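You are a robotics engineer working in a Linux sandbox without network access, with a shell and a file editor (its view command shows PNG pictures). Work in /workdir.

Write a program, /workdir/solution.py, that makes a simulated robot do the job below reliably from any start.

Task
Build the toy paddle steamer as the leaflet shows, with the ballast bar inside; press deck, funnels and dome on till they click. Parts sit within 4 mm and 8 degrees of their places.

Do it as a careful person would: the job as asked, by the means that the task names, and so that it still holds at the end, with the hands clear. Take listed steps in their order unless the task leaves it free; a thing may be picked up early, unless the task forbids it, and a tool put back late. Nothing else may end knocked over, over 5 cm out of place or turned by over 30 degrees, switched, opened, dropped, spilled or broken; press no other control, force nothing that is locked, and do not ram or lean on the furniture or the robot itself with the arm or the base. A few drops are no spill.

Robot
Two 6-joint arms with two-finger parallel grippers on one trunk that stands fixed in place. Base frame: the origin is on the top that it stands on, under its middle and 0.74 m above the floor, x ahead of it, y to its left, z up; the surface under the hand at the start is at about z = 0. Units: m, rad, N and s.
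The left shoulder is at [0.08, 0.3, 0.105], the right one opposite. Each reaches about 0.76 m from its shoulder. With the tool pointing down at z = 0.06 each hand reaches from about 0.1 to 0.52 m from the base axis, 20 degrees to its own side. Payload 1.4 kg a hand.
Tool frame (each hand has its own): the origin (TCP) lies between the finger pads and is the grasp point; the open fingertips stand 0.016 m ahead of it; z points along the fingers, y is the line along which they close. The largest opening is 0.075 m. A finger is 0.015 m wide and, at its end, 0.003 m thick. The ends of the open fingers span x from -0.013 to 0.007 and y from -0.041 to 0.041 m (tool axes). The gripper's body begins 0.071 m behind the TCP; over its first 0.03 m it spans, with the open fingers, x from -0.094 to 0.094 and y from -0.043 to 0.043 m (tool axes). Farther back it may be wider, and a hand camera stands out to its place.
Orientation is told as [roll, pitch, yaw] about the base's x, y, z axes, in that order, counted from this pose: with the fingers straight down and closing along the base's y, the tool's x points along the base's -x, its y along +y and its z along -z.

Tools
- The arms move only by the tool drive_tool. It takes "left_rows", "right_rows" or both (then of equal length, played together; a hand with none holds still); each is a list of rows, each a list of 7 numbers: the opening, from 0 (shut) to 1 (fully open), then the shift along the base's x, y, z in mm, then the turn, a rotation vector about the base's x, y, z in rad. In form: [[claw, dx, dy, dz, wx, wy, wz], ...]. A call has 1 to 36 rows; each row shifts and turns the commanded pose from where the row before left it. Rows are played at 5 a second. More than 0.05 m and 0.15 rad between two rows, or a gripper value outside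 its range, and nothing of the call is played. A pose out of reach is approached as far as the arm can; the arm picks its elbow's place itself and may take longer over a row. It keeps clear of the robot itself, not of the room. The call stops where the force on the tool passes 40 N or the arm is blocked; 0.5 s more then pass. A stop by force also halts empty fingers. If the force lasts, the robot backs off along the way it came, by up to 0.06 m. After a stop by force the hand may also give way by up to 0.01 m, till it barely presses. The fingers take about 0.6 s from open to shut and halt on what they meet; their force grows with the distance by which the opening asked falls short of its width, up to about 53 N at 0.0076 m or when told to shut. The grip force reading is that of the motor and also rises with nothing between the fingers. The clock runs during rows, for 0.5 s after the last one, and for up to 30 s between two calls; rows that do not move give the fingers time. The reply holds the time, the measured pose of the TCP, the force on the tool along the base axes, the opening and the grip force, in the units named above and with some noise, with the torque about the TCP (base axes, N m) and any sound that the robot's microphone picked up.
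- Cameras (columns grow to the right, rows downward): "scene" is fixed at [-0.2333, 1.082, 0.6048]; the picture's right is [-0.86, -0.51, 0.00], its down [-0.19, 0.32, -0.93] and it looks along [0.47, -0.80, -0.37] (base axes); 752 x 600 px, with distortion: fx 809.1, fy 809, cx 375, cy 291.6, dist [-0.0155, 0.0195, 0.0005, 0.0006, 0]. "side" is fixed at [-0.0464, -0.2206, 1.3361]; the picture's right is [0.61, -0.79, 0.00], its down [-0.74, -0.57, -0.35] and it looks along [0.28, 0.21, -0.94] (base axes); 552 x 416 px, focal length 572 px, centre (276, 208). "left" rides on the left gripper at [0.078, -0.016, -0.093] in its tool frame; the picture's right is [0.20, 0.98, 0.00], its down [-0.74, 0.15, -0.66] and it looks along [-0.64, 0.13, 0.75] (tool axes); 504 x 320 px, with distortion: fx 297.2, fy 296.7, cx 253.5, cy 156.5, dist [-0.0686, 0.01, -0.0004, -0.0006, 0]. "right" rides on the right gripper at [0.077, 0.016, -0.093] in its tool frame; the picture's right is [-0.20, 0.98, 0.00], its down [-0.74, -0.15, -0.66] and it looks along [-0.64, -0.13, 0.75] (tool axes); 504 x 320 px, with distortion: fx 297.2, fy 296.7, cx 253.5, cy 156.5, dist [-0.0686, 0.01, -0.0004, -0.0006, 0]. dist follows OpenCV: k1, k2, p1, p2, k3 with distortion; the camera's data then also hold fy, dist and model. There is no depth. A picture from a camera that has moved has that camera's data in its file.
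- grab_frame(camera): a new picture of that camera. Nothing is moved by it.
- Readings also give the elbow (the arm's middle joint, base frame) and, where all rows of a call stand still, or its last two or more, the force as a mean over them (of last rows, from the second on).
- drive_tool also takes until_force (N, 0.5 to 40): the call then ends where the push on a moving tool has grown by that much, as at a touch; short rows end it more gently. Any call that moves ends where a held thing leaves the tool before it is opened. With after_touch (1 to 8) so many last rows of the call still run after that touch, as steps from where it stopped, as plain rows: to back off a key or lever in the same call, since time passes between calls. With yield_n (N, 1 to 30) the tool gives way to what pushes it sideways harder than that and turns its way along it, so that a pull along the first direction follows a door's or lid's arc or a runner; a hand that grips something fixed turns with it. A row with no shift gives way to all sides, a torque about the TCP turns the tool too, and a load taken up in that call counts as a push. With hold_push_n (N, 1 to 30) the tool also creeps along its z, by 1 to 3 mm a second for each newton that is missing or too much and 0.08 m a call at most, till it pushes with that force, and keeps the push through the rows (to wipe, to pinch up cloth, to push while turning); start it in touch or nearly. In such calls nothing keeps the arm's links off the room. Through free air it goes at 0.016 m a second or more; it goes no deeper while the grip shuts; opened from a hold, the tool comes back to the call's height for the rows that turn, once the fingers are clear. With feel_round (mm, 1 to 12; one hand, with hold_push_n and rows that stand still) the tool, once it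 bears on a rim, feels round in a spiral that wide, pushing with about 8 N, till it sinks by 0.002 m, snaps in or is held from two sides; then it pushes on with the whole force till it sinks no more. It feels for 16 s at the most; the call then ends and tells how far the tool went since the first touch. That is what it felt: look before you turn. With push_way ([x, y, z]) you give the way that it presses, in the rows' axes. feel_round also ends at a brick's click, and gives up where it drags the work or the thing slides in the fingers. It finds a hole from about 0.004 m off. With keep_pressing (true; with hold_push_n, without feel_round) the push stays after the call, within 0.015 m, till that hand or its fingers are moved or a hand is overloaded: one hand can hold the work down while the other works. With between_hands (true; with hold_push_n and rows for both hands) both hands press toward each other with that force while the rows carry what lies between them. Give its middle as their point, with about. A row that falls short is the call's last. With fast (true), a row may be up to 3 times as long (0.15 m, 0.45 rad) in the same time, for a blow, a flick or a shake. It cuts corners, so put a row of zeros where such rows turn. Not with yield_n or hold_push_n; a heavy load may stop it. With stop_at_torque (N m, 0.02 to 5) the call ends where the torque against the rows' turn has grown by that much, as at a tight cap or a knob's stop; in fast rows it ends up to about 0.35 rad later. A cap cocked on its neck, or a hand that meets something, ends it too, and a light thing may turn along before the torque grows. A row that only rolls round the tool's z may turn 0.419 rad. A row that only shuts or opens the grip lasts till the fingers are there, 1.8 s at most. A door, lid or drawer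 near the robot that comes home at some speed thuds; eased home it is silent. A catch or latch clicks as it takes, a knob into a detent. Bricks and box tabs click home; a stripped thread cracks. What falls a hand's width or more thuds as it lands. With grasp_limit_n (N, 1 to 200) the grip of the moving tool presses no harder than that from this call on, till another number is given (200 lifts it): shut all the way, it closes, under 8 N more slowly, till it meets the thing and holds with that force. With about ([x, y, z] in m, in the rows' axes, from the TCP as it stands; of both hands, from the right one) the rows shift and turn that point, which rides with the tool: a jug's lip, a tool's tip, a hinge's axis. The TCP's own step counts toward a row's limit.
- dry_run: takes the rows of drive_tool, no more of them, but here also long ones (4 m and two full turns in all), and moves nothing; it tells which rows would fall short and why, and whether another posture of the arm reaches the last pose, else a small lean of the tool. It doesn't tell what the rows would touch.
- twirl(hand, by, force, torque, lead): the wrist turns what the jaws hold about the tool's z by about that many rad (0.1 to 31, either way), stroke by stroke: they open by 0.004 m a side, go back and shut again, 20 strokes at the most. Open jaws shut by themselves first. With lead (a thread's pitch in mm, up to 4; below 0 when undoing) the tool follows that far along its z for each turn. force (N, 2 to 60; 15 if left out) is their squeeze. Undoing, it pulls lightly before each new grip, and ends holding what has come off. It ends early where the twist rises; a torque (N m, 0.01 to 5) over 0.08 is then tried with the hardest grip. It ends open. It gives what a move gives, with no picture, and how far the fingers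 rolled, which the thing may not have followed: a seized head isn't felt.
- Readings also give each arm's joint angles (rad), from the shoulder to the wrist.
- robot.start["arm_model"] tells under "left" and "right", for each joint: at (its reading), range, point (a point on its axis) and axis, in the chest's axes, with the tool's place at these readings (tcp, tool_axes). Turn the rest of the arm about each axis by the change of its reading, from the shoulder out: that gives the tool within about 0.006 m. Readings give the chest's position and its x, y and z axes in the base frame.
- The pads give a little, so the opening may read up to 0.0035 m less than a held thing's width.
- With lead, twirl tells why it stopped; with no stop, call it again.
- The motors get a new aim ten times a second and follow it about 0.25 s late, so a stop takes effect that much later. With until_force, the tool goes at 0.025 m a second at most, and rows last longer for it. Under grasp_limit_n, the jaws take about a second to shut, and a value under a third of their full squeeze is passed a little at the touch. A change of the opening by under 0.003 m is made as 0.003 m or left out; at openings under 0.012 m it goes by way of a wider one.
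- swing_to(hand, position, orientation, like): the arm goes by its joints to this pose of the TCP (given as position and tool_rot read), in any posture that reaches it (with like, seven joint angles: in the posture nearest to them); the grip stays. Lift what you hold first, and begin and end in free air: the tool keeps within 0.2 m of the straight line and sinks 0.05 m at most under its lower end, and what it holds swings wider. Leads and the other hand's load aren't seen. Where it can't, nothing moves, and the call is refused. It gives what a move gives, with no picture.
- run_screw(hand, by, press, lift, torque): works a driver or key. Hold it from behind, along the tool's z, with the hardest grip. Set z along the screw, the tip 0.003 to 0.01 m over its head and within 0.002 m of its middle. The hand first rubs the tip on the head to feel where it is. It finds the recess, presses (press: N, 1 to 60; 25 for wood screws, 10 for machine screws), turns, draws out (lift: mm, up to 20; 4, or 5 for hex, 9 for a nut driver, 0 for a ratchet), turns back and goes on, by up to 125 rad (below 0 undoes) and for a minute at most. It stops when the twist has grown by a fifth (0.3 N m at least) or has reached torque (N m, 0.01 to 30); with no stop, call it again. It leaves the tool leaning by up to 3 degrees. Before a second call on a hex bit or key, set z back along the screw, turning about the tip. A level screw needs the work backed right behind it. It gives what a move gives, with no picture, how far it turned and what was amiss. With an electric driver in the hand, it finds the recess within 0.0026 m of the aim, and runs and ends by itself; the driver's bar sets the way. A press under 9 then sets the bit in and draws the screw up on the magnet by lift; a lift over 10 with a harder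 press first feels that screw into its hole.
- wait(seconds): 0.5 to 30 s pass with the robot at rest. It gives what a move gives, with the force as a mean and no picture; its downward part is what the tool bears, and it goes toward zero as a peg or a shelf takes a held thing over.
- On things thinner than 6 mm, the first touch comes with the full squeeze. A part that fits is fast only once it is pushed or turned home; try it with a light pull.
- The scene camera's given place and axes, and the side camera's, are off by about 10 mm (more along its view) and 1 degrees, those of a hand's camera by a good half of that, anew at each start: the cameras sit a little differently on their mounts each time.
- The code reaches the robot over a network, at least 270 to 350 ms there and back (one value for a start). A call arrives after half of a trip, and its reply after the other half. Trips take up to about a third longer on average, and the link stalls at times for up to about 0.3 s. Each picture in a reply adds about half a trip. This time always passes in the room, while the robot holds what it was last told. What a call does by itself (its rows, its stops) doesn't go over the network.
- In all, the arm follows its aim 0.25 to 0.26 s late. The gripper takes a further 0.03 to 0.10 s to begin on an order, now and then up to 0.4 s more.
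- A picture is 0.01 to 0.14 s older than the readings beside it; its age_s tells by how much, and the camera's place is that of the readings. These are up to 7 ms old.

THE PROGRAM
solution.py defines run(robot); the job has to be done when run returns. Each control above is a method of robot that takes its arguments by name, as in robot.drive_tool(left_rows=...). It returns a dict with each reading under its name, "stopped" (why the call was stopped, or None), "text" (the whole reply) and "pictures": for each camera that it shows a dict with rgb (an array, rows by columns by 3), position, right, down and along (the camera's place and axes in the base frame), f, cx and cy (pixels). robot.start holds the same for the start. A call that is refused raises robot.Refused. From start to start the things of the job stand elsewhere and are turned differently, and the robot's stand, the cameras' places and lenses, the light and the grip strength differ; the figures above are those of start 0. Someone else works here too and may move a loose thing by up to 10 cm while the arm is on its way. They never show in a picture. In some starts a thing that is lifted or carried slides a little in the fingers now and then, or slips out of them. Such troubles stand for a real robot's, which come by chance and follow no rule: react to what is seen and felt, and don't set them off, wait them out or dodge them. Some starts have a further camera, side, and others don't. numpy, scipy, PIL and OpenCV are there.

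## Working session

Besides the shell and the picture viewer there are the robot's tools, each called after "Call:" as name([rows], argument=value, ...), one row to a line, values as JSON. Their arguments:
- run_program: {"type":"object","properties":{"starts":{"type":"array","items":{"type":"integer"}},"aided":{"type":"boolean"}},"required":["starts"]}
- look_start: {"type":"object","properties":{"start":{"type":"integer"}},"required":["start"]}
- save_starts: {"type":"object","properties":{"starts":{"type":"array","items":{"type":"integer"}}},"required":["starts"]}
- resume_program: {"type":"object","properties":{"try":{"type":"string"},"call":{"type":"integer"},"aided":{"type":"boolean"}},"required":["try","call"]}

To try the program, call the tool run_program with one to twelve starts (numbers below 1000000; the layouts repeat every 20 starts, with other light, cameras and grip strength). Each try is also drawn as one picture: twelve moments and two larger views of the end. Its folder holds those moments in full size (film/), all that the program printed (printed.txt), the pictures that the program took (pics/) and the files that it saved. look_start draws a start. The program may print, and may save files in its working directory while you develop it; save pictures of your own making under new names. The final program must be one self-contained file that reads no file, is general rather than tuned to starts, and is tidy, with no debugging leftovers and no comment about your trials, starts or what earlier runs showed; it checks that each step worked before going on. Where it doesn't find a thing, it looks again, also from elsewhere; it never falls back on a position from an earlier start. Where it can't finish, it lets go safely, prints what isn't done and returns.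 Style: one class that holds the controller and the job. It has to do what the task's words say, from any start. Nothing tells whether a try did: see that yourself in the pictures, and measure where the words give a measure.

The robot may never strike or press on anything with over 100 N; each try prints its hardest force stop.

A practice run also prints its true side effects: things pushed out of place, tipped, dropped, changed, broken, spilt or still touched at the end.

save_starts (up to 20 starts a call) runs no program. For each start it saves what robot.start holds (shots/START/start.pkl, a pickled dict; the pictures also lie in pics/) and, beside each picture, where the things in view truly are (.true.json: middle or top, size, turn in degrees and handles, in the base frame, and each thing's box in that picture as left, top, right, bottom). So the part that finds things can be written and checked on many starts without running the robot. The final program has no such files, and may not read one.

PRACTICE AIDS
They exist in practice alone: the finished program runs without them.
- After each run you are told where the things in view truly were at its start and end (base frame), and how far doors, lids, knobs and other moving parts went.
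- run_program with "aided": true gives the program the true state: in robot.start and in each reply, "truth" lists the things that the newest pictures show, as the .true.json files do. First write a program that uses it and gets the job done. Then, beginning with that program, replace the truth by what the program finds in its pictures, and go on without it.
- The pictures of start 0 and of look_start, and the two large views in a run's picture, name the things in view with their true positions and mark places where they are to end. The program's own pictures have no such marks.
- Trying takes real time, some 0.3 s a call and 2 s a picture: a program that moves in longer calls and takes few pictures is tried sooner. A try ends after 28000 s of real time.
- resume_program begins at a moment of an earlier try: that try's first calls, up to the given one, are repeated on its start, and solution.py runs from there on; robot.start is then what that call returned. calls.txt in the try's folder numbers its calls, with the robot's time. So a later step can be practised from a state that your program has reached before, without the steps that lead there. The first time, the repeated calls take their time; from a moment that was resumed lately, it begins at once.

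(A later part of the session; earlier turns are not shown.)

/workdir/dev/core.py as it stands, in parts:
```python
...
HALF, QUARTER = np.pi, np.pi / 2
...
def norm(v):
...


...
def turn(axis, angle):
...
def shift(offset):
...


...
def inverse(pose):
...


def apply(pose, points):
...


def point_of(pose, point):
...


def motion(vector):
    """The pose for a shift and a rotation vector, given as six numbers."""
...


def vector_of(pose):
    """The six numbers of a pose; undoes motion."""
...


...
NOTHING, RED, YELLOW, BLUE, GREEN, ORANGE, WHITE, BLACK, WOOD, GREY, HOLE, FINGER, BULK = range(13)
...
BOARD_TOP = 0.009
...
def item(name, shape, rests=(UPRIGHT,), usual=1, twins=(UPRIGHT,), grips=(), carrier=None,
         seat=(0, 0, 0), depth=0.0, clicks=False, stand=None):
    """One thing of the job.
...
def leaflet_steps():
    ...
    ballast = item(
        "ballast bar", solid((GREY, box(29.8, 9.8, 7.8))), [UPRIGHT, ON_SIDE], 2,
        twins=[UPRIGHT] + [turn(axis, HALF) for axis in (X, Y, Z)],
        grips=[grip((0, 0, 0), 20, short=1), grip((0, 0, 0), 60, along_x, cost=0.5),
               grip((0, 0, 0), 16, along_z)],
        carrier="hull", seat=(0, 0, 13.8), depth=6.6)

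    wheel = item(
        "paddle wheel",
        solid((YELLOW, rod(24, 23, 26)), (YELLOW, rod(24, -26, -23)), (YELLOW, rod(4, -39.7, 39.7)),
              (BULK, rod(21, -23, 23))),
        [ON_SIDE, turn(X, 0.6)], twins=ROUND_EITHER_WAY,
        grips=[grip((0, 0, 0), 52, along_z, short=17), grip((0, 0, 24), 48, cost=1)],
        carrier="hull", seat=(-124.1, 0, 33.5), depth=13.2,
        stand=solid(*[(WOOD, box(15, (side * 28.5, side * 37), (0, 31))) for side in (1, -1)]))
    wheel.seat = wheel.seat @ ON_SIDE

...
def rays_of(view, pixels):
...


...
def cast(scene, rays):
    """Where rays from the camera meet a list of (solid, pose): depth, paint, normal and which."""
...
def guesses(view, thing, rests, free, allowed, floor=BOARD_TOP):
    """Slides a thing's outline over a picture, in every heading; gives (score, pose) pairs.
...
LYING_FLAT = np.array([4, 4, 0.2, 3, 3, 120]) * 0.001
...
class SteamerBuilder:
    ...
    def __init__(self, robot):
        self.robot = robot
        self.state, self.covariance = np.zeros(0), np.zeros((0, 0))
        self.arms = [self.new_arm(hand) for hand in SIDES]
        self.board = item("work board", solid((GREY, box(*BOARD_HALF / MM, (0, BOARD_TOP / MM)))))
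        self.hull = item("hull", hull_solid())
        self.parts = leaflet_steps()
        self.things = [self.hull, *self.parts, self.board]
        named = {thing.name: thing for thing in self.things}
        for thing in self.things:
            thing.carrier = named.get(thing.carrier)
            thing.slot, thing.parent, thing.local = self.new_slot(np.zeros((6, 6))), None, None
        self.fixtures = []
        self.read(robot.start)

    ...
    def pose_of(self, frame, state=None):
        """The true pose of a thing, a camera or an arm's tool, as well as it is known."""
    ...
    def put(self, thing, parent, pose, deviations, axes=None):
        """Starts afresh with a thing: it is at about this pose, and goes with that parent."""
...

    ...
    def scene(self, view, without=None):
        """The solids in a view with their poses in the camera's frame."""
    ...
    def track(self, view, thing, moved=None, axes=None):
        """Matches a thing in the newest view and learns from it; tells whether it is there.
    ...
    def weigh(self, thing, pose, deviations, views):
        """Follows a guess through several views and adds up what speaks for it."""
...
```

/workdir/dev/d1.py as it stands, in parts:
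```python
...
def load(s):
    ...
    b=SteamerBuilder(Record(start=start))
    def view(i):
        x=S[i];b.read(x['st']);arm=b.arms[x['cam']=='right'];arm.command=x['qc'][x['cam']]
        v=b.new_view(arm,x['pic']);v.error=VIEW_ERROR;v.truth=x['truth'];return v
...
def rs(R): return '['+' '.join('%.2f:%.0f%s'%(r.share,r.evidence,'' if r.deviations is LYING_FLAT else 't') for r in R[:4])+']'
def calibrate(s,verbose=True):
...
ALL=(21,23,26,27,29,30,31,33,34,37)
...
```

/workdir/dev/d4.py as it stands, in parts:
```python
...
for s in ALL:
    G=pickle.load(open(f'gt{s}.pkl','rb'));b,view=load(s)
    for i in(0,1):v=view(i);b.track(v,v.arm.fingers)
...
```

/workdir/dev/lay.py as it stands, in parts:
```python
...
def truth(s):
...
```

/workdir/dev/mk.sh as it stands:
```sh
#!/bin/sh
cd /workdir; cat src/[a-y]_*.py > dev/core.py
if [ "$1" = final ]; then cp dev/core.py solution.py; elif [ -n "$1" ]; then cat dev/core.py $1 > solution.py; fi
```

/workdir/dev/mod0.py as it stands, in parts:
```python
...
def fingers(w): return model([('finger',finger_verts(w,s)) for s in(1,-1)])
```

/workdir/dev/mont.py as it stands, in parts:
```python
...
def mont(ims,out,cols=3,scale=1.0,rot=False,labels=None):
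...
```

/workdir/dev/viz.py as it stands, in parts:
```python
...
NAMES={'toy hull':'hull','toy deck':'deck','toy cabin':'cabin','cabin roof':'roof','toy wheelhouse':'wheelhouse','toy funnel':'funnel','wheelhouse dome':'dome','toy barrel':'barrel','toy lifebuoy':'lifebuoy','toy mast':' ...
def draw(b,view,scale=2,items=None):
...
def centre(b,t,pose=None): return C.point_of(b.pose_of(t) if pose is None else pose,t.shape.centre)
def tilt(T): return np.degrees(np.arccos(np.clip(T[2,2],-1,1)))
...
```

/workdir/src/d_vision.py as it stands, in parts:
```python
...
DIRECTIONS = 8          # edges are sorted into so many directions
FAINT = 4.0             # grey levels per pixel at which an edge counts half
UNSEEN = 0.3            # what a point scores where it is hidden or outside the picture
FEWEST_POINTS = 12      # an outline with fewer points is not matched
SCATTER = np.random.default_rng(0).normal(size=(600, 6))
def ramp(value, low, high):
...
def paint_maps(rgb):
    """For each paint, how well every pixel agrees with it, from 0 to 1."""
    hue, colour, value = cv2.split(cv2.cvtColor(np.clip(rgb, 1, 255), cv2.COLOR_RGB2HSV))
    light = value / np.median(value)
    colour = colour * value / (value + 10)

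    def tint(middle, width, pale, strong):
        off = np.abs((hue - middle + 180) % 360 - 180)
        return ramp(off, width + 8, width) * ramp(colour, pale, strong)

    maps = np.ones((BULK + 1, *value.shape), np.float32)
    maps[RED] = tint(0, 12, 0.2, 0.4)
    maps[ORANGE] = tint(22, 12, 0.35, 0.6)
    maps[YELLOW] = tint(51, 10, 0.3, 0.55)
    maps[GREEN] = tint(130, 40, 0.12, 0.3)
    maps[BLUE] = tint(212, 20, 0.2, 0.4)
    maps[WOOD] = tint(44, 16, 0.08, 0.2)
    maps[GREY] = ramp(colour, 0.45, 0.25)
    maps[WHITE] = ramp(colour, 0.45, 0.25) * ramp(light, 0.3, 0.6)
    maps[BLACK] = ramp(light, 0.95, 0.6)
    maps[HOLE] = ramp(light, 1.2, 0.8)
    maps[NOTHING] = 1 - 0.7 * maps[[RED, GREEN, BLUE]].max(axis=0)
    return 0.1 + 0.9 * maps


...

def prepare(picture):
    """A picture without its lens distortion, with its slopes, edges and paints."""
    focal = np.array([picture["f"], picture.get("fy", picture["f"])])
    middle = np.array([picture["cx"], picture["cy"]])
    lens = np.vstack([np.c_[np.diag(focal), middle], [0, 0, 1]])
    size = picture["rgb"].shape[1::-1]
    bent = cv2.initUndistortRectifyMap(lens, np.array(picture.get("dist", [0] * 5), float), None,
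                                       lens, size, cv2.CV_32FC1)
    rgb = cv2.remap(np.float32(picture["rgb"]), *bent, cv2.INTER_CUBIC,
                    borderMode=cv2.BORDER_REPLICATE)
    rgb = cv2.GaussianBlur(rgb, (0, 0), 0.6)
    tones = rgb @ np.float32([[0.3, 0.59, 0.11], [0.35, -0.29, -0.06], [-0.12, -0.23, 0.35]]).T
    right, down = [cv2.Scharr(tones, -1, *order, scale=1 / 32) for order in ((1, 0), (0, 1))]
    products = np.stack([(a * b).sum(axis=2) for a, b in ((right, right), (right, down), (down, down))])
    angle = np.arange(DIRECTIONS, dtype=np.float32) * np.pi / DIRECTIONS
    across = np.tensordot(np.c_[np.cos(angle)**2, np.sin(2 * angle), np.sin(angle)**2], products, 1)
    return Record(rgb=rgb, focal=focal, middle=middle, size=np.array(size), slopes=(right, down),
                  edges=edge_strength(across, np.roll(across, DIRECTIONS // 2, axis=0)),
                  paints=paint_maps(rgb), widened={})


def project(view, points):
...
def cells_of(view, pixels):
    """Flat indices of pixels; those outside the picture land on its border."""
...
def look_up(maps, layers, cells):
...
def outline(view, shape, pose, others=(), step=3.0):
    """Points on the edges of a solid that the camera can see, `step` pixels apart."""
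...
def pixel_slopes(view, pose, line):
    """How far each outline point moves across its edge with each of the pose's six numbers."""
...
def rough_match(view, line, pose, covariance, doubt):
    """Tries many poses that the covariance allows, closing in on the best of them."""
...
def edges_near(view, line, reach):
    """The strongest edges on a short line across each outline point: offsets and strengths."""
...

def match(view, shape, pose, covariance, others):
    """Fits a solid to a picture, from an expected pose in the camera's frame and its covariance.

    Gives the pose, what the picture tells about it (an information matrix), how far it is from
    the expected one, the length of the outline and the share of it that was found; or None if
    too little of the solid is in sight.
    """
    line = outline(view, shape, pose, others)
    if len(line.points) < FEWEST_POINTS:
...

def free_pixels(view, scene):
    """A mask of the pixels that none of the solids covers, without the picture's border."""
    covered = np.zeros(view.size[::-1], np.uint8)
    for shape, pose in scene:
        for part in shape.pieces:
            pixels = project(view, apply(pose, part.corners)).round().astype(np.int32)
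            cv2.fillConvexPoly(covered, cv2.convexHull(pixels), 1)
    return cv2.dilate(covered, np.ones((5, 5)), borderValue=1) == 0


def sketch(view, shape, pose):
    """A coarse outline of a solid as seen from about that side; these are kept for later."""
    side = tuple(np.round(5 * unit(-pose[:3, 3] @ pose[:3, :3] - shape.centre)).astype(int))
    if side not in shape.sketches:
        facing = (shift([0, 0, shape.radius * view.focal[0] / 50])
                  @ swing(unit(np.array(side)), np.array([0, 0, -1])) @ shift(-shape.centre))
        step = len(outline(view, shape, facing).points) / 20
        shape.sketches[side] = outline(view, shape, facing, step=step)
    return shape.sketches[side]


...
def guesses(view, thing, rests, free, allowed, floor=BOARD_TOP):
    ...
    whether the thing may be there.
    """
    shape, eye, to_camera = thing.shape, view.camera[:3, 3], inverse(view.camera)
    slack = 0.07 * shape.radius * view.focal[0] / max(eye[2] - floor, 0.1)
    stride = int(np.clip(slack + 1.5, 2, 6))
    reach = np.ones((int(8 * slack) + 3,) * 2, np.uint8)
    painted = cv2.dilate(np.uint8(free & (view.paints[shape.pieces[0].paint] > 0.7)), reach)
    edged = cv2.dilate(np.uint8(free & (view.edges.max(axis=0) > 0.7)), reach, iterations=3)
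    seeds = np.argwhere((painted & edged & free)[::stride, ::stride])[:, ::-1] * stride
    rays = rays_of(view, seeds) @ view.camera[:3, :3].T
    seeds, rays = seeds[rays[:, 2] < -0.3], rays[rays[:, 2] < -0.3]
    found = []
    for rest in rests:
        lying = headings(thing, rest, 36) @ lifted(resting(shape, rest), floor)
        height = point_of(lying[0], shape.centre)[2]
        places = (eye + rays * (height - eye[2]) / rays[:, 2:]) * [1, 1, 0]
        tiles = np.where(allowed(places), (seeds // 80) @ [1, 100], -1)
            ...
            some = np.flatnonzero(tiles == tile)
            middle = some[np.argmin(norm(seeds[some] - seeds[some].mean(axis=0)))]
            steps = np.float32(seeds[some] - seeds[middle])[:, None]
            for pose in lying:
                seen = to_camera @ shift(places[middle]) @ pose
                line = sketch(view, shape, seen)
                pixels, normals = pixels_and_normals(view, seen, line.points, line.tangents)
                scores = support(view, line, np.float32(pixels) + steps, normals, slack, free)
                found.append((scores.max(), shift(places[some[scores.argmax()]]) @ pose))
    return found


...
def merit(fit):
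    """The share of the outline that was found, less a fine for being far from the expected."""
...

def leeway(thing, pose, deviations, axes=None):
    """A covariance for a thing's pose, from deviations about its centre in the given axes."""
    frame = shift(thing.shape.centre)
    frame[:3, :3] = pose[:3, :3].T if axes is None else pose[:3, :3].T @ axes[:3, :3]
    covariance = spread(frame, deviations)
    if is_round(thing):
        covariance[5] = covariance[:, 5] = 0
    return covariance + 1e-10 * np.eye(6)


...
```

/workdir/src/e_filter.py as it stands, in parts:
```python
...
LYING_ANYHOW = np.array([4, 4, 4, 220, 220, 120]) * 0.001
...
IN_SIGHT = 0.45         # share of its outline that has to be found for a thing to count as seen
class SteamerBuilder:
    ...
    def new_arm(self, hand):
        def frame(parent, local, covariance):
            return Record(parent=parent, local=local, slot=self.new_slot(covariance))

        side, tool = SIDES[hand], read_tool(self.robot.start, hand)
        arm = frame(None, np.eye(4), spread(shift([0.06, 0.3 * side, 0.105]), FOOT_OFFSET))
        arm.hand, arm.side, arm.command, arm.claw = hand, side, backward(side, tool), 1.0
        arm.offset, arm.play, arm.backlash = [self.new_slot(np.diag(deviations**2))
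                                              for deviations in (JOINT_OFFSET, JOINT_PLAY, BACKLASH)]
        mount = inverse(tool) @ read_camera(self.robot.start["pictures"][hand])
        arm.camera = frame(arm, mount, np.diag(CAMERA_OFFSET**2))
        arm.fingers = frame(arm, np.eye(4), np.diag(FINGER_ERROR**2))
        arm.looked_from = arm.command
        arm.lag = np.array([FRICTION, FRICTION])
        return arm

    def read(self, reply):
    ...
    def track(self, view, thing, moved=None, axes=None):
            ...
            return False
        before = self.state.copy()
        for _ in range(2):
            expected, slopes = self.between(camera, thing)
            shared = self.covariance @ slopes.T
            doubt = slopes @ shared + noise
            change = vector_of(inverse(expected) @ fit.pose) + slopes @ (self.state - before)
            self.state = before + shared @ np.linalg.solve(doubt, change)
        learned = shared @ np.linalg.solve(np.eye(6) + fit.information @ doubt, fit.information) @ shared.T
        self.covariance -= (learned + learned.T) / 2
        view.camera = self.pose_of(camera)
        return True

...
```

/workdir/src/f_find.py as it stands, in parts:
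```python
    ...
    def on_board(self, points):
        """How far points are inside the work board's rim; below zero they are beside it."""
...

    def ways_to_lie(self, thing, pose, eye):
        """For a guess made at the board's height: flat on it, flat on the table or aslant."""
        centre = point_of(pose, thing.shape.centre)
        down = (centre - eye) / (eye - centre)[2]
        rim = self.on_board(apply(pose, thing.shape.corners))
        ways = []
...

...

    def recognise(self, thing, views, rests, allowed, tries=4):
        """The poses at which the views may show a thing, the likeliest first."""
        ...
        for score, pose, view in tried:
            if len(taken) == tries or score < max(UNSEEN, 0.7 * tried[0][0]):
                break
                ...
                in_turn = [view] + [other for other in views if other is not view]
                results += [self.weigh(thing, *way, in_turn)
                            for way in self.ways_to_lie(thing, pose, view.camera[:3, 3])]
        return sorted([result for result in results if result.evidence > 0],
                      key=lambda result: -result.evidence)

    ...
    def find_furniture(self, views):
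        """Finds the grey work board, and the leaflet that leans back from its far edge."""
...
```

```bash
cd /workdir/dev && export OMP_NUM_THREADS=1 && cat > d3.py <<'EOF'
from d1 import *
ims=[]
for s in ALL:
    b,view=load(s);o=[]
    for i in(4,6,11,13):
        v=view(i);g=np.sqrt((v.slopes[0]**2).sum(2));o.append('%3.0f %.2f %.2f %4.1f|'%(np.median(v.rgb.max(2)),*np.percentile(g,[25,50,99.5])))
    print(s,*o)
for s,i in((37,4),(37,6),(37,7),(31,4),(33,12),(30,12)):
    b,view=load(s);ims.append(view(i).rgb.clip(0,255).astype(np.uint8)[...,::-1])
mont(ims,'../v/a.png',3,1.25,rot=True)
EOF
python3 d3.py
```

```text
21 169 0.71 1.48 39.3| 170 0.64 1.26 32.8| 180 0.53 1.11 43.4| 147 0.44 0.82 40.6|
23 175 0.39 1.09 37.6| 147 0.31 0.69 28.1| 170 0.37 1.00 37.5| 168 0.32 0.67 26.6|
26 157 0.47 1.17 32.0| 148 0.38 0.82 25.0| 157 0.67 1.36 46.3| 167 0.58 1.10 35.2|
27 174 0.58 1.30 37.5| 183 0.46 0.97 33.1| 207 0.37 1.06 56.8| 196 0.28 0.62 48.2|
29 155 0.36 0.98 32.6| 172 0.31 0.74 28.2| 140 0.32 0.92 36.1| 135 0.24 0.54 25.0|
30 137 0.53 1.16 32.5| 149 0.45 0.93 27.1| 163 0.63 1.23 29.9| 131 0.53 0.98 26.2|
31 159 0.41 1.12 30.2| 148 0.33 0.72 23.9| 151 0.65 1.38 53.9| 168 0.54 1.02 36.4|
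33 156 0.51 1.09 41.5| 165 0.46 0.96 34.2| 165 0.40 0.91 28.3| 171 0.33 0.66 25.8|
34 161 0.42 1.04 45.7| 133 0.37 0.79 34.3| 174 0.36 0.95 38.3| 160 0.30 0.69 33.1|
37 188 0.62 1.30 38.6| 184 0.52 1.01 31.8| 152 0.50 1.06 32.7| 179 0.46 0.89 34.5|
```

View /workdir/v/a.png

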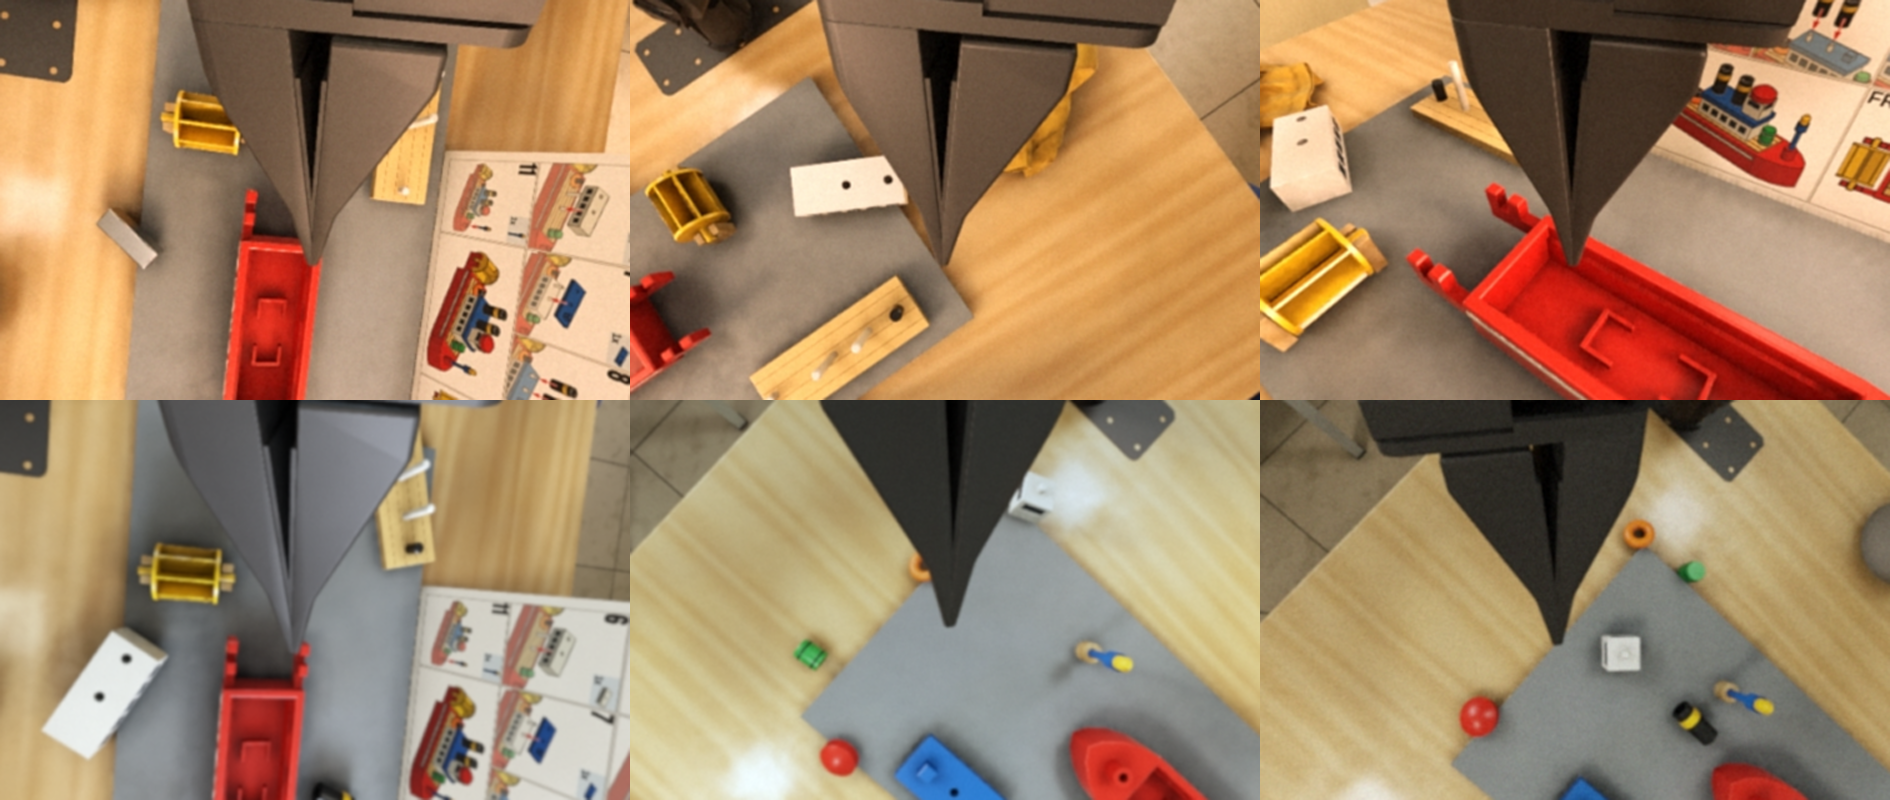

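```bash
cd /workdir/dev && export OMP_NUM_THREADS=1 && cat > d3.py <<'EOF'
from d1 import *
import collections
St=collections.defaultdict(list)
def wb(rgb):
    p=rgb[::4,::4].reshape(-1,3)+1.;w=np.log(p[:,0]/p[:,2]);g=(abs(w)<.6)&(p.min(1)>40)&(p.max(1)<250);p,w=p[g],w[g]
    lo,hi=np.percentile(w,[15,45]);m=p[(w>=lo)&(w<=hi)].mean(0);return m/m.mean()
for s in ALL:
    G=pickle.load(open(f'gt{s}.pkl','rb'));b,view=load(s);named={t.name:t for t in b.things};o=[]
    for i in(0,1):v=view(i);b.track(v,v.arm.fingers)
    for i in G['cams']:
        v=view(i);v.camera=G['cams'][i][3];names=list(G['things']);sc=[(named[n].shape,inverse(v.camera)@T) for n,T in G['things'].items()]+[v.fingers]
        px=np.argwhere(np.ones((160,252)))[:,::-1]*2;d,pa,no,ow=cast(sc,rays_of(v,px));lab=(ow*20+pa).reshape(160,252).astype(np.float32)
        core_=(cv2.erode(lab,np.ones((3,3)))==cv2.dilate(lab,np.ones((3,3)))).ravel();rgb=v.rgb[::2,::2].reshape(-1,3)
        m=np.median(rgb[core_&(ow==names.index('work board'))],0)
        if i in(4,11):gain=wb(v.rgb);o.append('| <%.2f %.2f>'%(gain[0]/gain[1],gain[2]/gain[1]))
        if i in(4,6,7,11,13,14):o.append('%.2f %.2f,'%(m[0]/m[1],m[2]/m[1]))
        hsv=cv2.cvtColor(np.float32(np.clip(rgb/gain,1,255))[None],cv2.COLOR_RGB2HSV)[0];hsv[:,2]/=np.median(hsv[:,2]);hsv[:,0]=(hsv[:,0]+60)%360-60
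        for k,n in enumerate(names):
            for p in np.unique(pa[core_&(ow==k)]):St[n,int(p)].append(hsv[core_&(ow==k)&(pa==p)])
    print(s,*o)
for k in sorted(St):
    A=np.vstack(St[k]);print(k,len(A),*[np.percentile(A[:,j],[2,10,50,90,98]) for j in range(3)])
EOF
python3 d3.py
```

```text
21 | <1.03 0.97> 1.00 0.99, 1.01 0.98, 1.02 0.95, | <1.03 0.98> 1.01 1.01, 1.00 1.01, 1.01 1.00,
23 | <1.05 0.90> 1.05 0.90, 1.04 0.89, 1.05 0.88, | <0.99 0.93> 0.97 0.94, 0.96 0.97, 0.97 0.95,
26 | <1.03 0.98> 1.02 0.99, 1.00 1.01, 1.01 1.00, | <1.00 0.98> 0.98 1.01, 0.98 1.02, 0.99 1.01,
27 | <1.00 0.96> 0.99 0.95, 1.00 0.93, 1.00 0.90, | <0.97 0.97> 0.95 0.97, 0.95 1.00, 0.95 0.99,
29 | <1.07 0.90> 1.05 0.93, 1.06 0.91, 1.07 0.88, | <0.97 0.94> 0.96 0.97, 0.94 0.97, 0.96 0.97,
30 | <1.02 0.93> 1.01 0.93, 1.01 0.93, 1.02 0.92, | <1.01 0.93> 0.98 0.95, 0.98 0.96, 0.99 0.95,
31 | <0.99 1.00> 0.99 0.98, 0.97 1.00, 0.97 0.99, | <0.97 0.98> 0.96 0.99, 0.95 1.01, 0.96 1.01,
33 | <1.04 0.91> 1.04 0.94, 1.03 0.93, 1.05 0.90, | <0.97 0.97> 0.97 0.99, 0.95 1.01, 0.96 0.98,
34 | <0.94 0.99> 0.90 1.02, 0.91 1.00, 0.92 0.99, | <1.04 0.94> 1.01 0.96, 1.01 0.97, 1.01 0.96,
37 | <1.18 0.83> 1.19 0.81, 1.19 0.82, 1.21 0.80, | <1.07 0.89> 1.07 0.89, 1.07 0.90, 1.07 0.89,
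('ballast bar', 9) 3469 [  1.89  31.6   44.24 217.8  242.06] [0.   0.01 0.07 0.18 0.9 ] [0.45 0.63 0.92 1.45 1.69]
('barrel', 4) 1154 [108.69 123.66 133.07 135.44 163.03] [0.03 0.29 0.62 0.69 0.73] [0.37 0.56 1.03 1.27 1.6 ]
('cabin', 6) 15374 [ 28.67  44.93 210.27 229.39 241.04] [0.01 0.01 0.04 0.11 0.35] [0.9  1.31 1.51 1.74 1.96]
('cabin', 7) 87 [193.8  206.07 212.   217.88 221.23] [0.12 0.19 0.43 0.59 0.6 ] [0.14 0.16 0.2  0.24 0.26]
('cabin', 10) 15 [28.65 32.58 39.4  47.85 61.53] [0.11 0.14 0.18 0.37 0.43] [0.15 0.25 0.39 0.53 0.63]
('deck', 6) 532 [ 26.52  34.3   41.44 212.94 235.91] [0.   0.01 0.08 0.22 0.31] [0.9  1.06 1.35 1.63 1.91]
('deck', 7) 285 [ 16.17  26.81  33.88  47.26 204.19] [0.03 0.06 0.25 0.6  0.7 ] [0.15 0.2  0.28 0.39 0.52]
('deck', 8) 35784 [37.72 39.77 42.4  46.58 51.7 ] [0.28 0.33 0.41 0.49 0.54] [0.96 1.14 1.32 1.51 1.69]
('dome', 1) 2306 [-7.07  2.25  3.83  5.27  6.32] [0.14 0.49 0.77 0.83 0.87] [0.56 1.   1.25 1.45 1.61]
('hull', 1) 279199 [0.68 1.66 2.85 4.41 5.33] [0.54 0.71 0.83 0.93 0.97] [0.49 0.7  1.12 1.57 1.73]
('hull', 6) 4 [13.1  14.77 20.06 21.68 22.1 ] [0.12 0.12 0.16 0.2  0.2 ] [0.92 0.94 1.17 1.37 1.37]
('hull', 10) 202 [-0.05  0.    0.68  2.1   2.81] [0.9  0.93 0.97 0.98 0.98] [0.12 0.2  0.36 0.62 0.7 ]
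('hull', 12) 1564 [0.97 1.47 2.11 2.7  3.11] [0.83 0.85 0.89 0.92 0.94] [0.71 0.85 1.02 1.18 1.28]
('lifebuoy', 5) 78 [24.79 26.22 28.88 31.16 34.48] [0.59 0.67 0.8  0.84 0.87] [1.17 1.23 1.38 1.46 1.48]
('mast', 2) 932 [39.96 41.36 46.11 53.34 59.28] [0.15 0.51 0.83 0.88 0.89] [0.91 1.02 1.3  1.48 1.75]
('mast', 3) 1542 [ 29.81  39.4  218.16 221.65 225.32] [0.19 0.47 0.7  0.79 0.81] [0.39 0.52 0.66 1.01 1.29]
('roof', 3) 28587 [207.84 211.33 214.17 218.11 222.21] [0.28 0.41 0.72 0.79 0.83] [0.65 1.02 1.22 1.52 1.66]
('roof', 10) 53 [216.1  218.14 225.66 234.52 238.86] [0.73 0.79 0.88 0.97 0.98] [0.07 0.12 0.16 0.39 0.42]
('wheelhouse', 6) 2607 [  5.05  35.46 217.75 247.82 269.82] [0.   0.01 0.05 0.12 0.19] [0.57 0.82 1.44 1.82 2.05]
('wheelhouse', 7) 81 [-32.27  24.49 200.43 228.73 280.76] [0.02 0.04 0.15 0.38 0.41] [0.1  0.12 0.21 0.3  0.45]
('work board', 9) 1314837 [-25.54  39.54 210.1  230.63 269.61] [0.01 0.02 0.05 0.08 0.7 ] [0.36 0.62 0.91 1.13 1.3 ]/workdir/dev/d3.py:5: RuntimeWarning: invalid value encountered in log
  p=rgb[::4,::4].reshape(-1,3)+1.;w=np.log(p[:,0]/p[:,2]);g=(abs(w)<.6)&(p.min(1)>40)&(p.max(1)<250);p,w=p[g],w[g]
```

```bash
cd /workdir && export OMP_NUM_THREADS=1 && python3 - <<'EOF'
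s=open('src/d_vision.py').read()
a=s.index("def match(");b=s.index("def free_pixels(")
s=s[:a]+'''def fine_match(view, line, pose, offset, stiffness, width, tries):
    """Pulls an outline onto the edges within about `width` pixels, from several starts at once.

    `offset` is how far the pose already is from the expected one, `stiffness` what draws it back.
    """
    places, strengths = edges_near(view, line, int(3 * width))
    slopes = pixel_slopes(view, pose, line)
    loose = inverse(stiffness + 2 * slopes.T @ slopes / len(slopes) / width**2)
    steps = SCATTER[:tries] @ np.linalg.cholesky(loose).T
    steps[0] = 0
    for blur in np.geomspace(0.8 * width, max(0.3 * width, 0.8), 7):
        misses = places - (steps @ slopes.T)[..., None]
        shares = strengths * np.exp(-0.5 * (misses / blur)**2)
        found = shares.sum(axis=2)
        trust = 0.5 / blur * line.weights / (found + 0.15)
        information = (slopes.T * (trust * found)[:, None]) @ slopes
        pull = (trust * (shares * misses).sum(axis=2)) @ slopes - (offset + steps) @ stiffness
        steps = steps + np.linalg.solve(information + stiffness, pull[..., None])[..., 0]
    length = line.weights.sum()
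    share = found.clip(0, 1) @ line.weights / length
    surprise = ((offset + steps) @ stiffness * (offset + steps)).sum(axis=1)
    best = np.argmax(share - surprise / 200)
    return Record(pose=pose @ motion(steps[best]), information=information[best],
                  surprise=surprise[best], length=length, share=share[best])


def match(view, shape, pose, covariance, others):
    """Fits a solid to a picture, from an expected pose in the camera's frame and its covariance.

    Gives the pose, what the picture tells about it (an information matrix), how far it is from
    the expected one, the length of the outline and the share of it that was found; or None if
    too little of the solid is in sight.
    """
    line = outline(view, shape, pose, others)
    if len(line.points) < FEWEST_POINTS:
        return None
    slopes = pixel_slopes(view, pose, line)
    doubt = np.sqrt(((slopes @ covariance) * slopes).sum(axis=1).mean())
    fit = Record(pose=rough_match(view, line, pose, covariance, doubt) if doubt > 2.5 else pose)
    for width, tries in [(5.0, 24)] * int(doubt > 5) + [(2.6, 24), (1.4, 1)]:
        if fit.pose is not pose:
            line = outline(view, shape, fit.pose, others)
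        if len(line.points) < FEWEST_POINTS:
            return None
        offset = vector_of(inverse(pose) @ fit.pose)
        fit = fine_match(view, line, fit.pose, offset, inverse(covariance), width, tries)
    return fit


'''+s[b:]
s=s.replace("FAINT = 4.0 ","FAINT = 3.0 ")
s=s.replace("tint(0, 12, 0.2, 0.4)","tint(2, 9, 0.15, 0.35)").replace("tint(22, 12, 0.35, 0.6)","tint(24, 9, 0.35, 0.6)").replace("tint(51, 10, 0.3, 0.55)","tint(50, 10, 0.3, 0.55)").replace("tint(130, 40,","tint(125, 35,").replace("tint(212, 20, 0.2, 0.4)","tint(213, 16, 0.17, 0.35)").replace("tint(44, 16, 0.08, 0.2)","tint(44, 14, 0.08, 0.22)").replace("ramp(colour, 0.45, 0.25)","ramp(colour, 0.45, 0.2)")
s=s.replace('''def prepare(picture):
    """A picture without its lens distortion, with its slopes, edges and paints."""
''','''def colour_cast(picture):
    """The colour of grey in a picture that shows much of the work board and the fingers."""
    pixels = picture["rgb"][::4, ::4].reshape(-1, 3) + 1.0
    warmth = np.log(pixels[:, 0] / pixels[:, 2])
    pale = (np.abs(warmth) < 0.6) & (pixels.min(axis=1) > 30) & (pixels.max(axis=1) < 250)
    low, high = np.percentile(warmth[pale], [15, 45])
    grey = pixels[pale & (warmth >= low) & (warmth <= high)].mean(axis=0)
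    return grey / grey.mean()


def prepare(picture, grey):
    """A picture without lens distortion and colour cast, with its slopes, edges and paints."""
''').replace('np.float32(picture["rgb"]), *bent','np.float32(picture["rgb"] / grey), *bent')
open('src/d_vision.py','w').write(s)
s=open('src/e_filter.py').read()
s=s.replace("prepare(picture)","prepare(picture, arm.grey)").replace("        arm.looked_from = arm.command\n","        arm.looked_from, arm.grey = arm.command, np.ones(3)\n")
open('src/e_filter.py','w').write(s)
s=open('dev/d1.py').read()
s=s.replace("    def view(i):","    b.arms[0].grey=colour_cast(S[4]['pic']);b.arms[1].grey=colour_cast(S[11]['pic'])\n    def view(i):")
open('dev/d1.py','w').write(s)
EOF
sh dev/mk.sh; cd dev; python3 gt.py 21 23 26 27 29 > /tmp/a.txt & python3 gt.py 30 31 33 34 37 >/tmp/b.txt; wait; grep -hA1 "^26\|^37" /tmp/a.txt /tmp/b.txt | cut -c1-170; python3 d4.py & python3 d1.py; wait
```

```text
26 0.65/9 0.65/19 0.60/6 0.63/6 0.64/12 0.55/4 0.71/0 0.69/2 0.71/2 0.73/4 0.69/2 0.66/2
   rms 0.457 -> 0.452 [295.82 295.81] [253.6  156.08] [298.69 298.77] [254.86 153.91] [0.86 0.6  0.83]
--
37 0.67/1 0.74/3 0.67/1 0.70/2 0.70/5 0.72/6 0.63/2 0.59/3 0.66/4 0.68/2 0.61/3 0.64/2
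   rms 0.456 -> 0.447 [296.12 296.31] [252.58 153.57] [297.65 297.55] [254.52 153.87] [1.03 0.7  0.97]
0 err [0.69 1.12 1.64 1.93] chi [ 6.19 10.21 23.07] share [0.44 0.6  0.69] 0.053 [-0.02 -0.04  0.21  0.09 -1.01 -0.12] [0.16 0.18 0.34 3.49 4.08 1.52]
1 err [0.88 1.47 1.92 2.87] chi [ 6.4  15.51 38.85] share [0.45 0.61 0.68] 0.109 [-0.01 -0.13  0.33  0.48 -2.85 -0.44] [0.16 0.29 0.49 6.79 7.36 2.48]
2 err [1.01 1.83 3.11 6.32] chi [ 7.14 14.22 89.13] share [0.43 0.61 0.69] 0.143 [ 0.   -0.12  0.34  1.01 -3.75 -1.4 ] [0.19 0.35 0.61 6.43 8.22 2.94]
21 none
23 0.78/3 0.82/7 | [0.63:63 0.63:43] 0.68/4 0.66/10 0.69/3 0.62/3 0.72/7 0.67/11 2.8
26 0.80/5 0.80/3 | [0.65:86] 0.64/7 0.72/10 0.52/6 0.70/3 0.75/6 0.69/7 2.7
27 0.81/8 0.69/3 | [0.68:80 0.52:28] 0.68/5 0.65/22 0.60/6 0.73/1 0.82/6 0.71/11 2.7
29 0.79/3 0.69/1 | [0.50:17 0.49:13] 0.50/3 0.65/8 0.71/8 0.57/4 0.74/13 0.70/5 2.0
30 none
31 0.86/3 0.76/6 | [0.49:12] 0.50/1 0.61/5 0.61/19 0.65/6 0.59/2 0.62/23 2.1
33 0.83/1 0.89/7 | [0.64:50] 0.64/3 0.64/2 0.58/8 0.55/1 0.72/5 0.60/14 2.6
34 0.74/1 0.75/9 | [0.58:43 0.48:10] 0.68/0 0.67/6 0.79/3 0.61/3 0.78/7 0.74/6 3.4
37 0.82/4 0.74/1 | [0.60:35 0.46:5] 0.61/1 0.68/8 0.71/8 0.60/4 0.68/10 0.60/6 2.8
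```

```bash
cd /workdir/dev && export OMP_NUM_THREADS=1 && cat > d3.py <<'EOF'
from d1 import *
ims=[]
for s in (21,30,29,31):
    b,view=load(s)
    for i in(0,1):v=view(i);b.track(v,v.arm.fingers)
    v=view(4);v.error=np.array([12,12,15,60,60,10])*.001
    G=sorted(guesses(v,b.hull,b.hull.rests,free_pixels(v,b.scene(v)),lambda p:np.ones(len(p),bool)),key=lambda g:-g[0])
    print([round(float(g[0]),2) for g in G[:8]])
    ims.append(draw(b,v,1,[(b.hull.shape,inverse(v.camera)@G[0][1])]))
    r=b.weigh(b.hull,G[0][1],LYING_FLAT,[v]);print(r.share)
    ims.append(draw(b,v,1,[(b.hull.shape,inverse(v.camera)@r.pose)]))
mont(ims,'../v/a.png',4,1,rot=True)
EOF
python3 d3.py
```

```text
[0.64, 0.63, 0.63, 0.62, 0.62, 0.62, 0.61, 0.6]
0.0930517898667647
[0.6, 0.6, 0.59, 0.59, 0.59, 0.58, 0.58, 0.58]
0.09019206171411207
[0.71, 0.67, 0.66, 0.65, 0.64, 0.59, 0.58, 0.57]
0.4931505448146398
[0.66, 0.64, 0.6, 0.59, 0.59, 0.59, 0.56, 0.56]
0.4872176195496853
```

View /workdir/v/a.png

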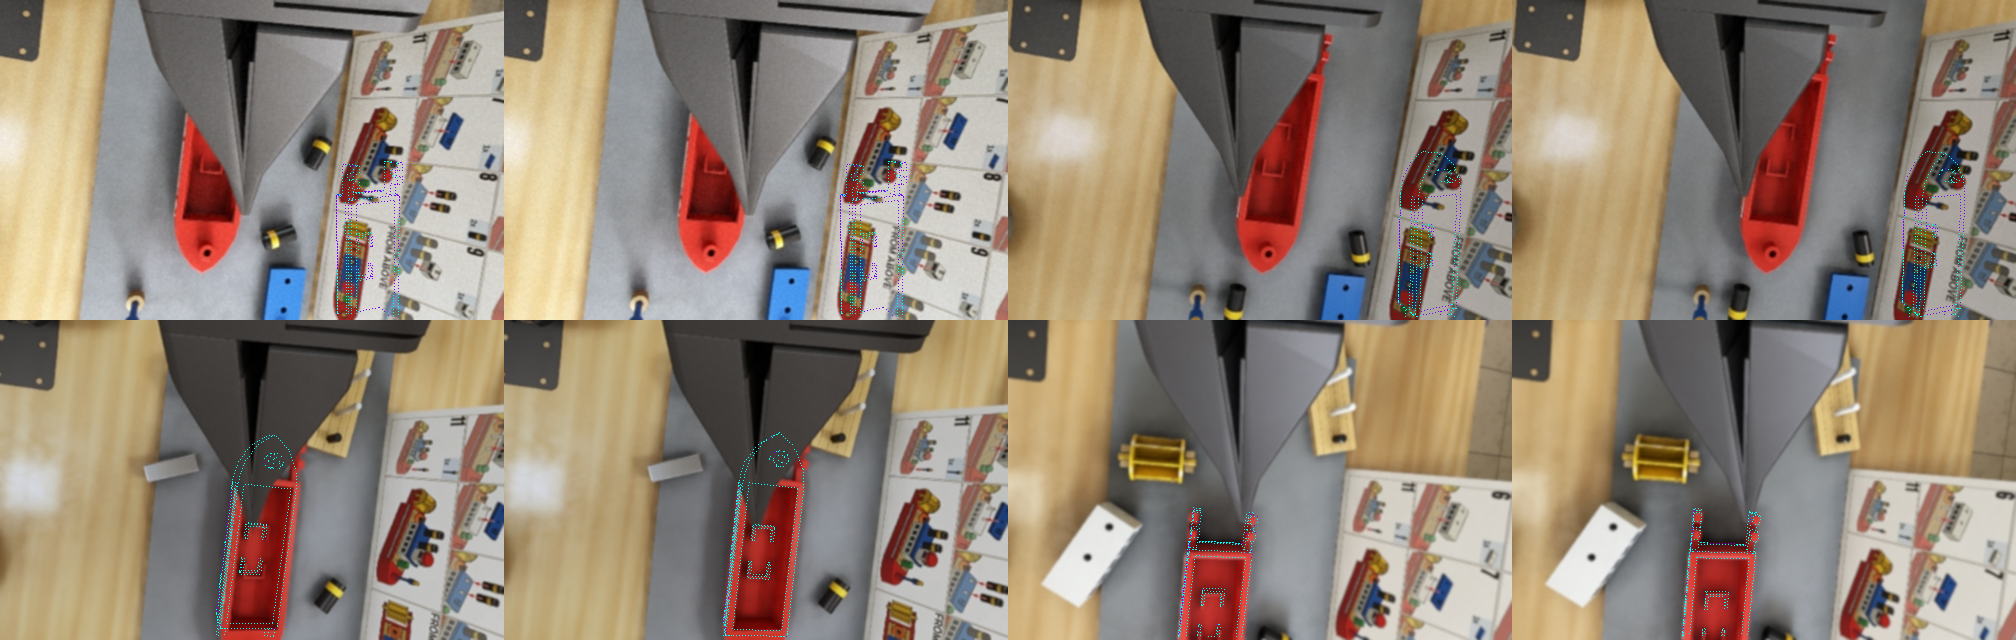

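```bash
cd /workdir && export OMP_NUM_THREADS=1 && python3 - <<'EOF'
s=open('src/d_vision.py').read()
s=s.replace('''    """A coarse outline of a solid as seen from about that side; these are kept for later."""''','''    """A coarse outline of a solid as seen from about that side, with dots of paint inside it."""''')
s=s.replace("""        shape.sketches[side] = outline(view, shape, facing, step=step)
""","""        line = shape.sketches[side] = outline(view, shape, facing, step=step)
        rays = rays_of(view, view.middle + 35 * SCATTER[:, :2])
        depth, paint = cast([(shape, facing)], rays)[:2]
        some = np.flatnonzero(paint != NOTHING)[:24]
        line.dots, line.dot_paints = apply(inverse(facing), rays[some] * depth[some, None]), paint[some]
""")
s=s.replace("""                found.append((scores.max()""","""                dots = cells_of(view, np.float32(project(view, apply(seen, line.dots))) + steps)
                dots = np.where(free.take(dots), look_up(view.paints, line.dot_paints, dots), 0.7)
                scores = scores * dots.mean(axis=1)
                found.append((scores.max()""")
s=s.replace("(painted & edged & free)[","(painted & edged)[")
open('src/d_vision.py','w').write(s)
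s=open('src/f_find.py').read()
s=s.replace("max(UNSEEN, 0.7 * tried[0][0])","max(0.25, 0.7 * tried[0][0])")
s+='''    def within_reach(self, places):
        """Tells of places on the table whether they are in front of the robot and the leaflet."""
        free = (np.abs(places[:, 0] - 0.36) < 0.28) & (np.abs(places[:, 1]) < 0.6)
        if self.board.local is not None:
            foot = (self.pose_of(self.board) @ self.leaflet)[:3, 3]
            free &= (places[:, 0] < foot[0]) | (np.abs(places[:, 1] - foot[1]) > 0.21)
        return free

'''
open('src/f_find.py','w').write(s)
EOF
sh dev/mk.sh; cd dev; python3 - <<'EOF'
s=open('d1.py').read()
s=s.replace("""    v=view(4);v.error=np.array([12,12,15,60,60,10])*.001
    R=b.recognise(b.hull,[v],""","""    vs=[view(i) for i in(3,5,4)]
    for v in vs:v.error=np.array([12,12,15,60,60,10])*.001
    R=b.recognise(b.hull,vs,""")
open('d1.py','w').write(s)
EOF
cat > d5.py <<'EOF'
from d1 import *
def run(s):
    b,view=calibrate(s);t0=time.time();views=[]
    for i in(11,10,12,13,9,4,3,5,6,2):
        v=view(i);b.track(v,b.hull);views.append(v);v.error=np.array([4,4,2,8,8,8])*.001
    b.find_furniture(views);TR=truth(s%20)
    tr=lambda n:[x for x in TR if NAMES.get(x['name'],x['name']) in n or n in x['name']]
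    off=centre(b,b.hull)-tr('hull')[0]['centre']
    print('  off',off*1000,'board',(centre(b,b.board)-tr('work board')[-1]['centre']-off)[:2]*1000,'leaflet',round(b.leaflet[1,3],3),[round(x['centre'][1]-centre(b,b.board)[1],3).item() for x in tr('leaflet')],round(time.time()-t0,1))
    for t in sorted(b.parts,key=lambda t:t.shape.pieces[0].paint):
        t0=time.time();R=b.recognise(t,views,t.rests[:t.usual],b.within_reach)
        if not R:print('  ',t.name,'NONE');continue
        b.put(t,None,R[0].pose,R[0].deviations);c=centre(b,t)-off
        x=min(tr(t.name) or [dict(centre=[0,0,0],tilt=0,yaw=0)],key=lambda x:norm(c-x['centre']));e=(c-x['centre'])*1000;T=R[0].pose
        bad=norm(e)>9 or abs(tilt(T)-x['tilt'])>10 and t.name!='paddle wheel'
        if bad or R[0].share<.55 or V:print('  ',t.name,'BAD'*int(bad),e.round(),'tilt %.0f/%d yaw %.0f/%d'%(tilt(T),x['tilt'],np.degrees(np.arctan2(T[1,0],T[0,0])),x['yaw']),rs(R),round(time.time()-t0,1))
    return b,views
V=len(sys.argv)==2
for s in sys.argv[1:]:
    try:b,views=run(int(s))
    except IndexError:print(s,'no hull')
if V:mont([draw(b,v,1) for v in views[:4]+views[5:9]],'../v/a.png',4,1,rot=True)
EOF
python3 d5.py 23
```

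```text
23 0.78/3 0.82/7 | [0.61:115 0.60:80] 0.62/4 0.67/9 0.69/4 0.62/3 0.72/7 0.68/11 3.0
  off [ 1.66 -0.95  0.03] board [-0.66  4.95] leaflet -0.008 [] 0.8
   dome  [-1.  2. -3.] tilt 26/25 yaw -1/110 [0.86:49t 0.50:8] 0.2
   paddle wheel  [ 0. -0. -2.] tilt 90/11 yaw 90/-90 [0.53:13t 0.51:11] 1.2
   roof  [ 1. -4. -8.] tilt 1/0 yaw -90/-90 [0.70:136t 0.69:128 0.58:74 0.59:72t] 1.0
   mast  [-2.  2. -2.] tilt 1/0 yaw 0/-90 [0.55:12t 0.52:9] 0.2
   barrel  [ 0.  5. -1.] tilt 90/90 yaw 172/173 [0.52:8 0.51:7 0.51:7 0.50:6] 0.4
   lifebuoy NONE
   cabin  [ 0. -1. -2.] tilt 1/0 yaw -90/-90 [0.80:103 0.75:94] 5.2
   wheelhouse  [-0.  3. -4.] tilt 0/0 yaw 31/31 [0.82:81 0.82:79t] 1.8
   rear funnel  [-0. -3. -4.] tilt 90/90 yaw -132/-28 [0.68:57 0.67:53 0.59:46] 6.8
   front funnel  [-1. -5. -6.] tilt 90/90 yaw 1/88 [0.61:52 0.59:46] 7.0
   deck  [ 0. -4. -6.] tilt 0/0 yaw -90/-90 [0.71:175 0.57:86] 3.5
   ballast bar  [-0. -3. -2.] tilt 21/23 yaw 24/25 [0.67:24t 0.60:16t 0.53:10 0.55:8] 6.0
```

```bash
cd /workdir && export OMP_NUM_THREADS=1 && python3 - <<'EOF'
s=open('src/f_find.py').read()
a=s.index("    def ways_to_lie(");b=s.index("    def recognise(")
s=s[:a]+'''    def way_to_lie(self, thing, pose, eye):
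        """For a guess made at the board's height: flat on it, flat on the table, or aslant."""
        rim = self.on_board(apply(pose, thing.shape.corners))
        if not thing.stand and rim.min() > 0.004:
            return pose, LYING_FLAT
        if not thing.stand and rim.max() < -0.01:
            ray = point_of(pose, thing.shape.centre) - eye
            return shift(-ray / ray[2] * BOARD_TOP) @ pose, LYING_FLAT
        return pose, LYING_ANYHOW

    def weigh(self, thing, pose, deviations, views):
        """Follows a guess through several views and adds up what speaks for it."""
        covariance = leeway(thing, pose, deviations)
        length = found = 0
        for view in views:
            expected = inverse(view.camera) @ pose
            doubt = covariance + leeway(thing, pose, view.error)
            fit = match(view, thing.shape, expected, doubt, self.scene(view, thing))
            if fit:
                length, found = length + fit.length, found + fit.length * merit(fit)
            if found <= 0.8 * IN_SIGHT * length:
                break
            if fit and merit(fit) > IN_SIGHT:
                change = vector_of(inverse(expected) @ fit.pose)
                pose = pose @ motion(covariance @ np.linalg.solve(doubt, change))
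                covariance = covariance - learned(covariance, doubt, fit)
        return Record(pose=pose, deviations=deviations, share=found / (length + 4),
                      evidence=found - IN_SIGHT * length)

'''+s[b:]
s=s.replace("""                results += [self.weigh(thing, *way, in_turn)
                            for way in self.ways_to_lie(thing, pose, view.camera[:3, 3])]
""","""                way = self.way_to_lie(thing, pose, view.camera[:3, 3])
                results.append(self.weigh(thing, *way, in_turn))
""")
open('src/f_find.py','w').write(s)
s=open('src/e_filter.py').read()
s=s.replace("""        learned = shared @ np.linalg.solve(np.eye(6) + fit.information @ doubt, fit.information) @ shared.T
        self.covariance -= (learned + learned.T) / 2
""","""        self.covariance -= learned(shared, doubt, fit)
""")
open('src/e_filter.py','w').write(s)
s=open('src/d_vision.py').read()
s=s.replace("def leeway(",'''def learned(shared, doubt, fit):
    """By how much a match shrinks a covariance that has `shared` in common with the pose."""
    less = shared @ np.linalg.solve(np.eye(6) + fit.information @ doubt, fit.information) @ shared.T
    return (less + less.T) / 2


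def leeway(''')
open('src/d_vision.py','w').write(s)
EOF
sh dev/mk.sh; cd dev; cat > d3.py <<'EOF'
from d1 import *
ims=[]
b,view=load(23);v=view(4);v.rgb=v.rgb*0+200
for t in b.parts:
    for el in(0.3,0.9):
        if t.name in('lifebuoy','paddle wheel','barrel','mast','dome'):
            T=shift([0,0,t.shape.radius*5])@turn(X,HALF-el)@turn(Z,.4)@t.rests[0]@shift(-t.shape.centre)
            ims.append(draw(b,v,2,[(t.shape,T)])[170:460,360:650])
mont(ims,'../v/a.png',5,1)
EOF
python3 d3.py
```

```text
(no output)
```

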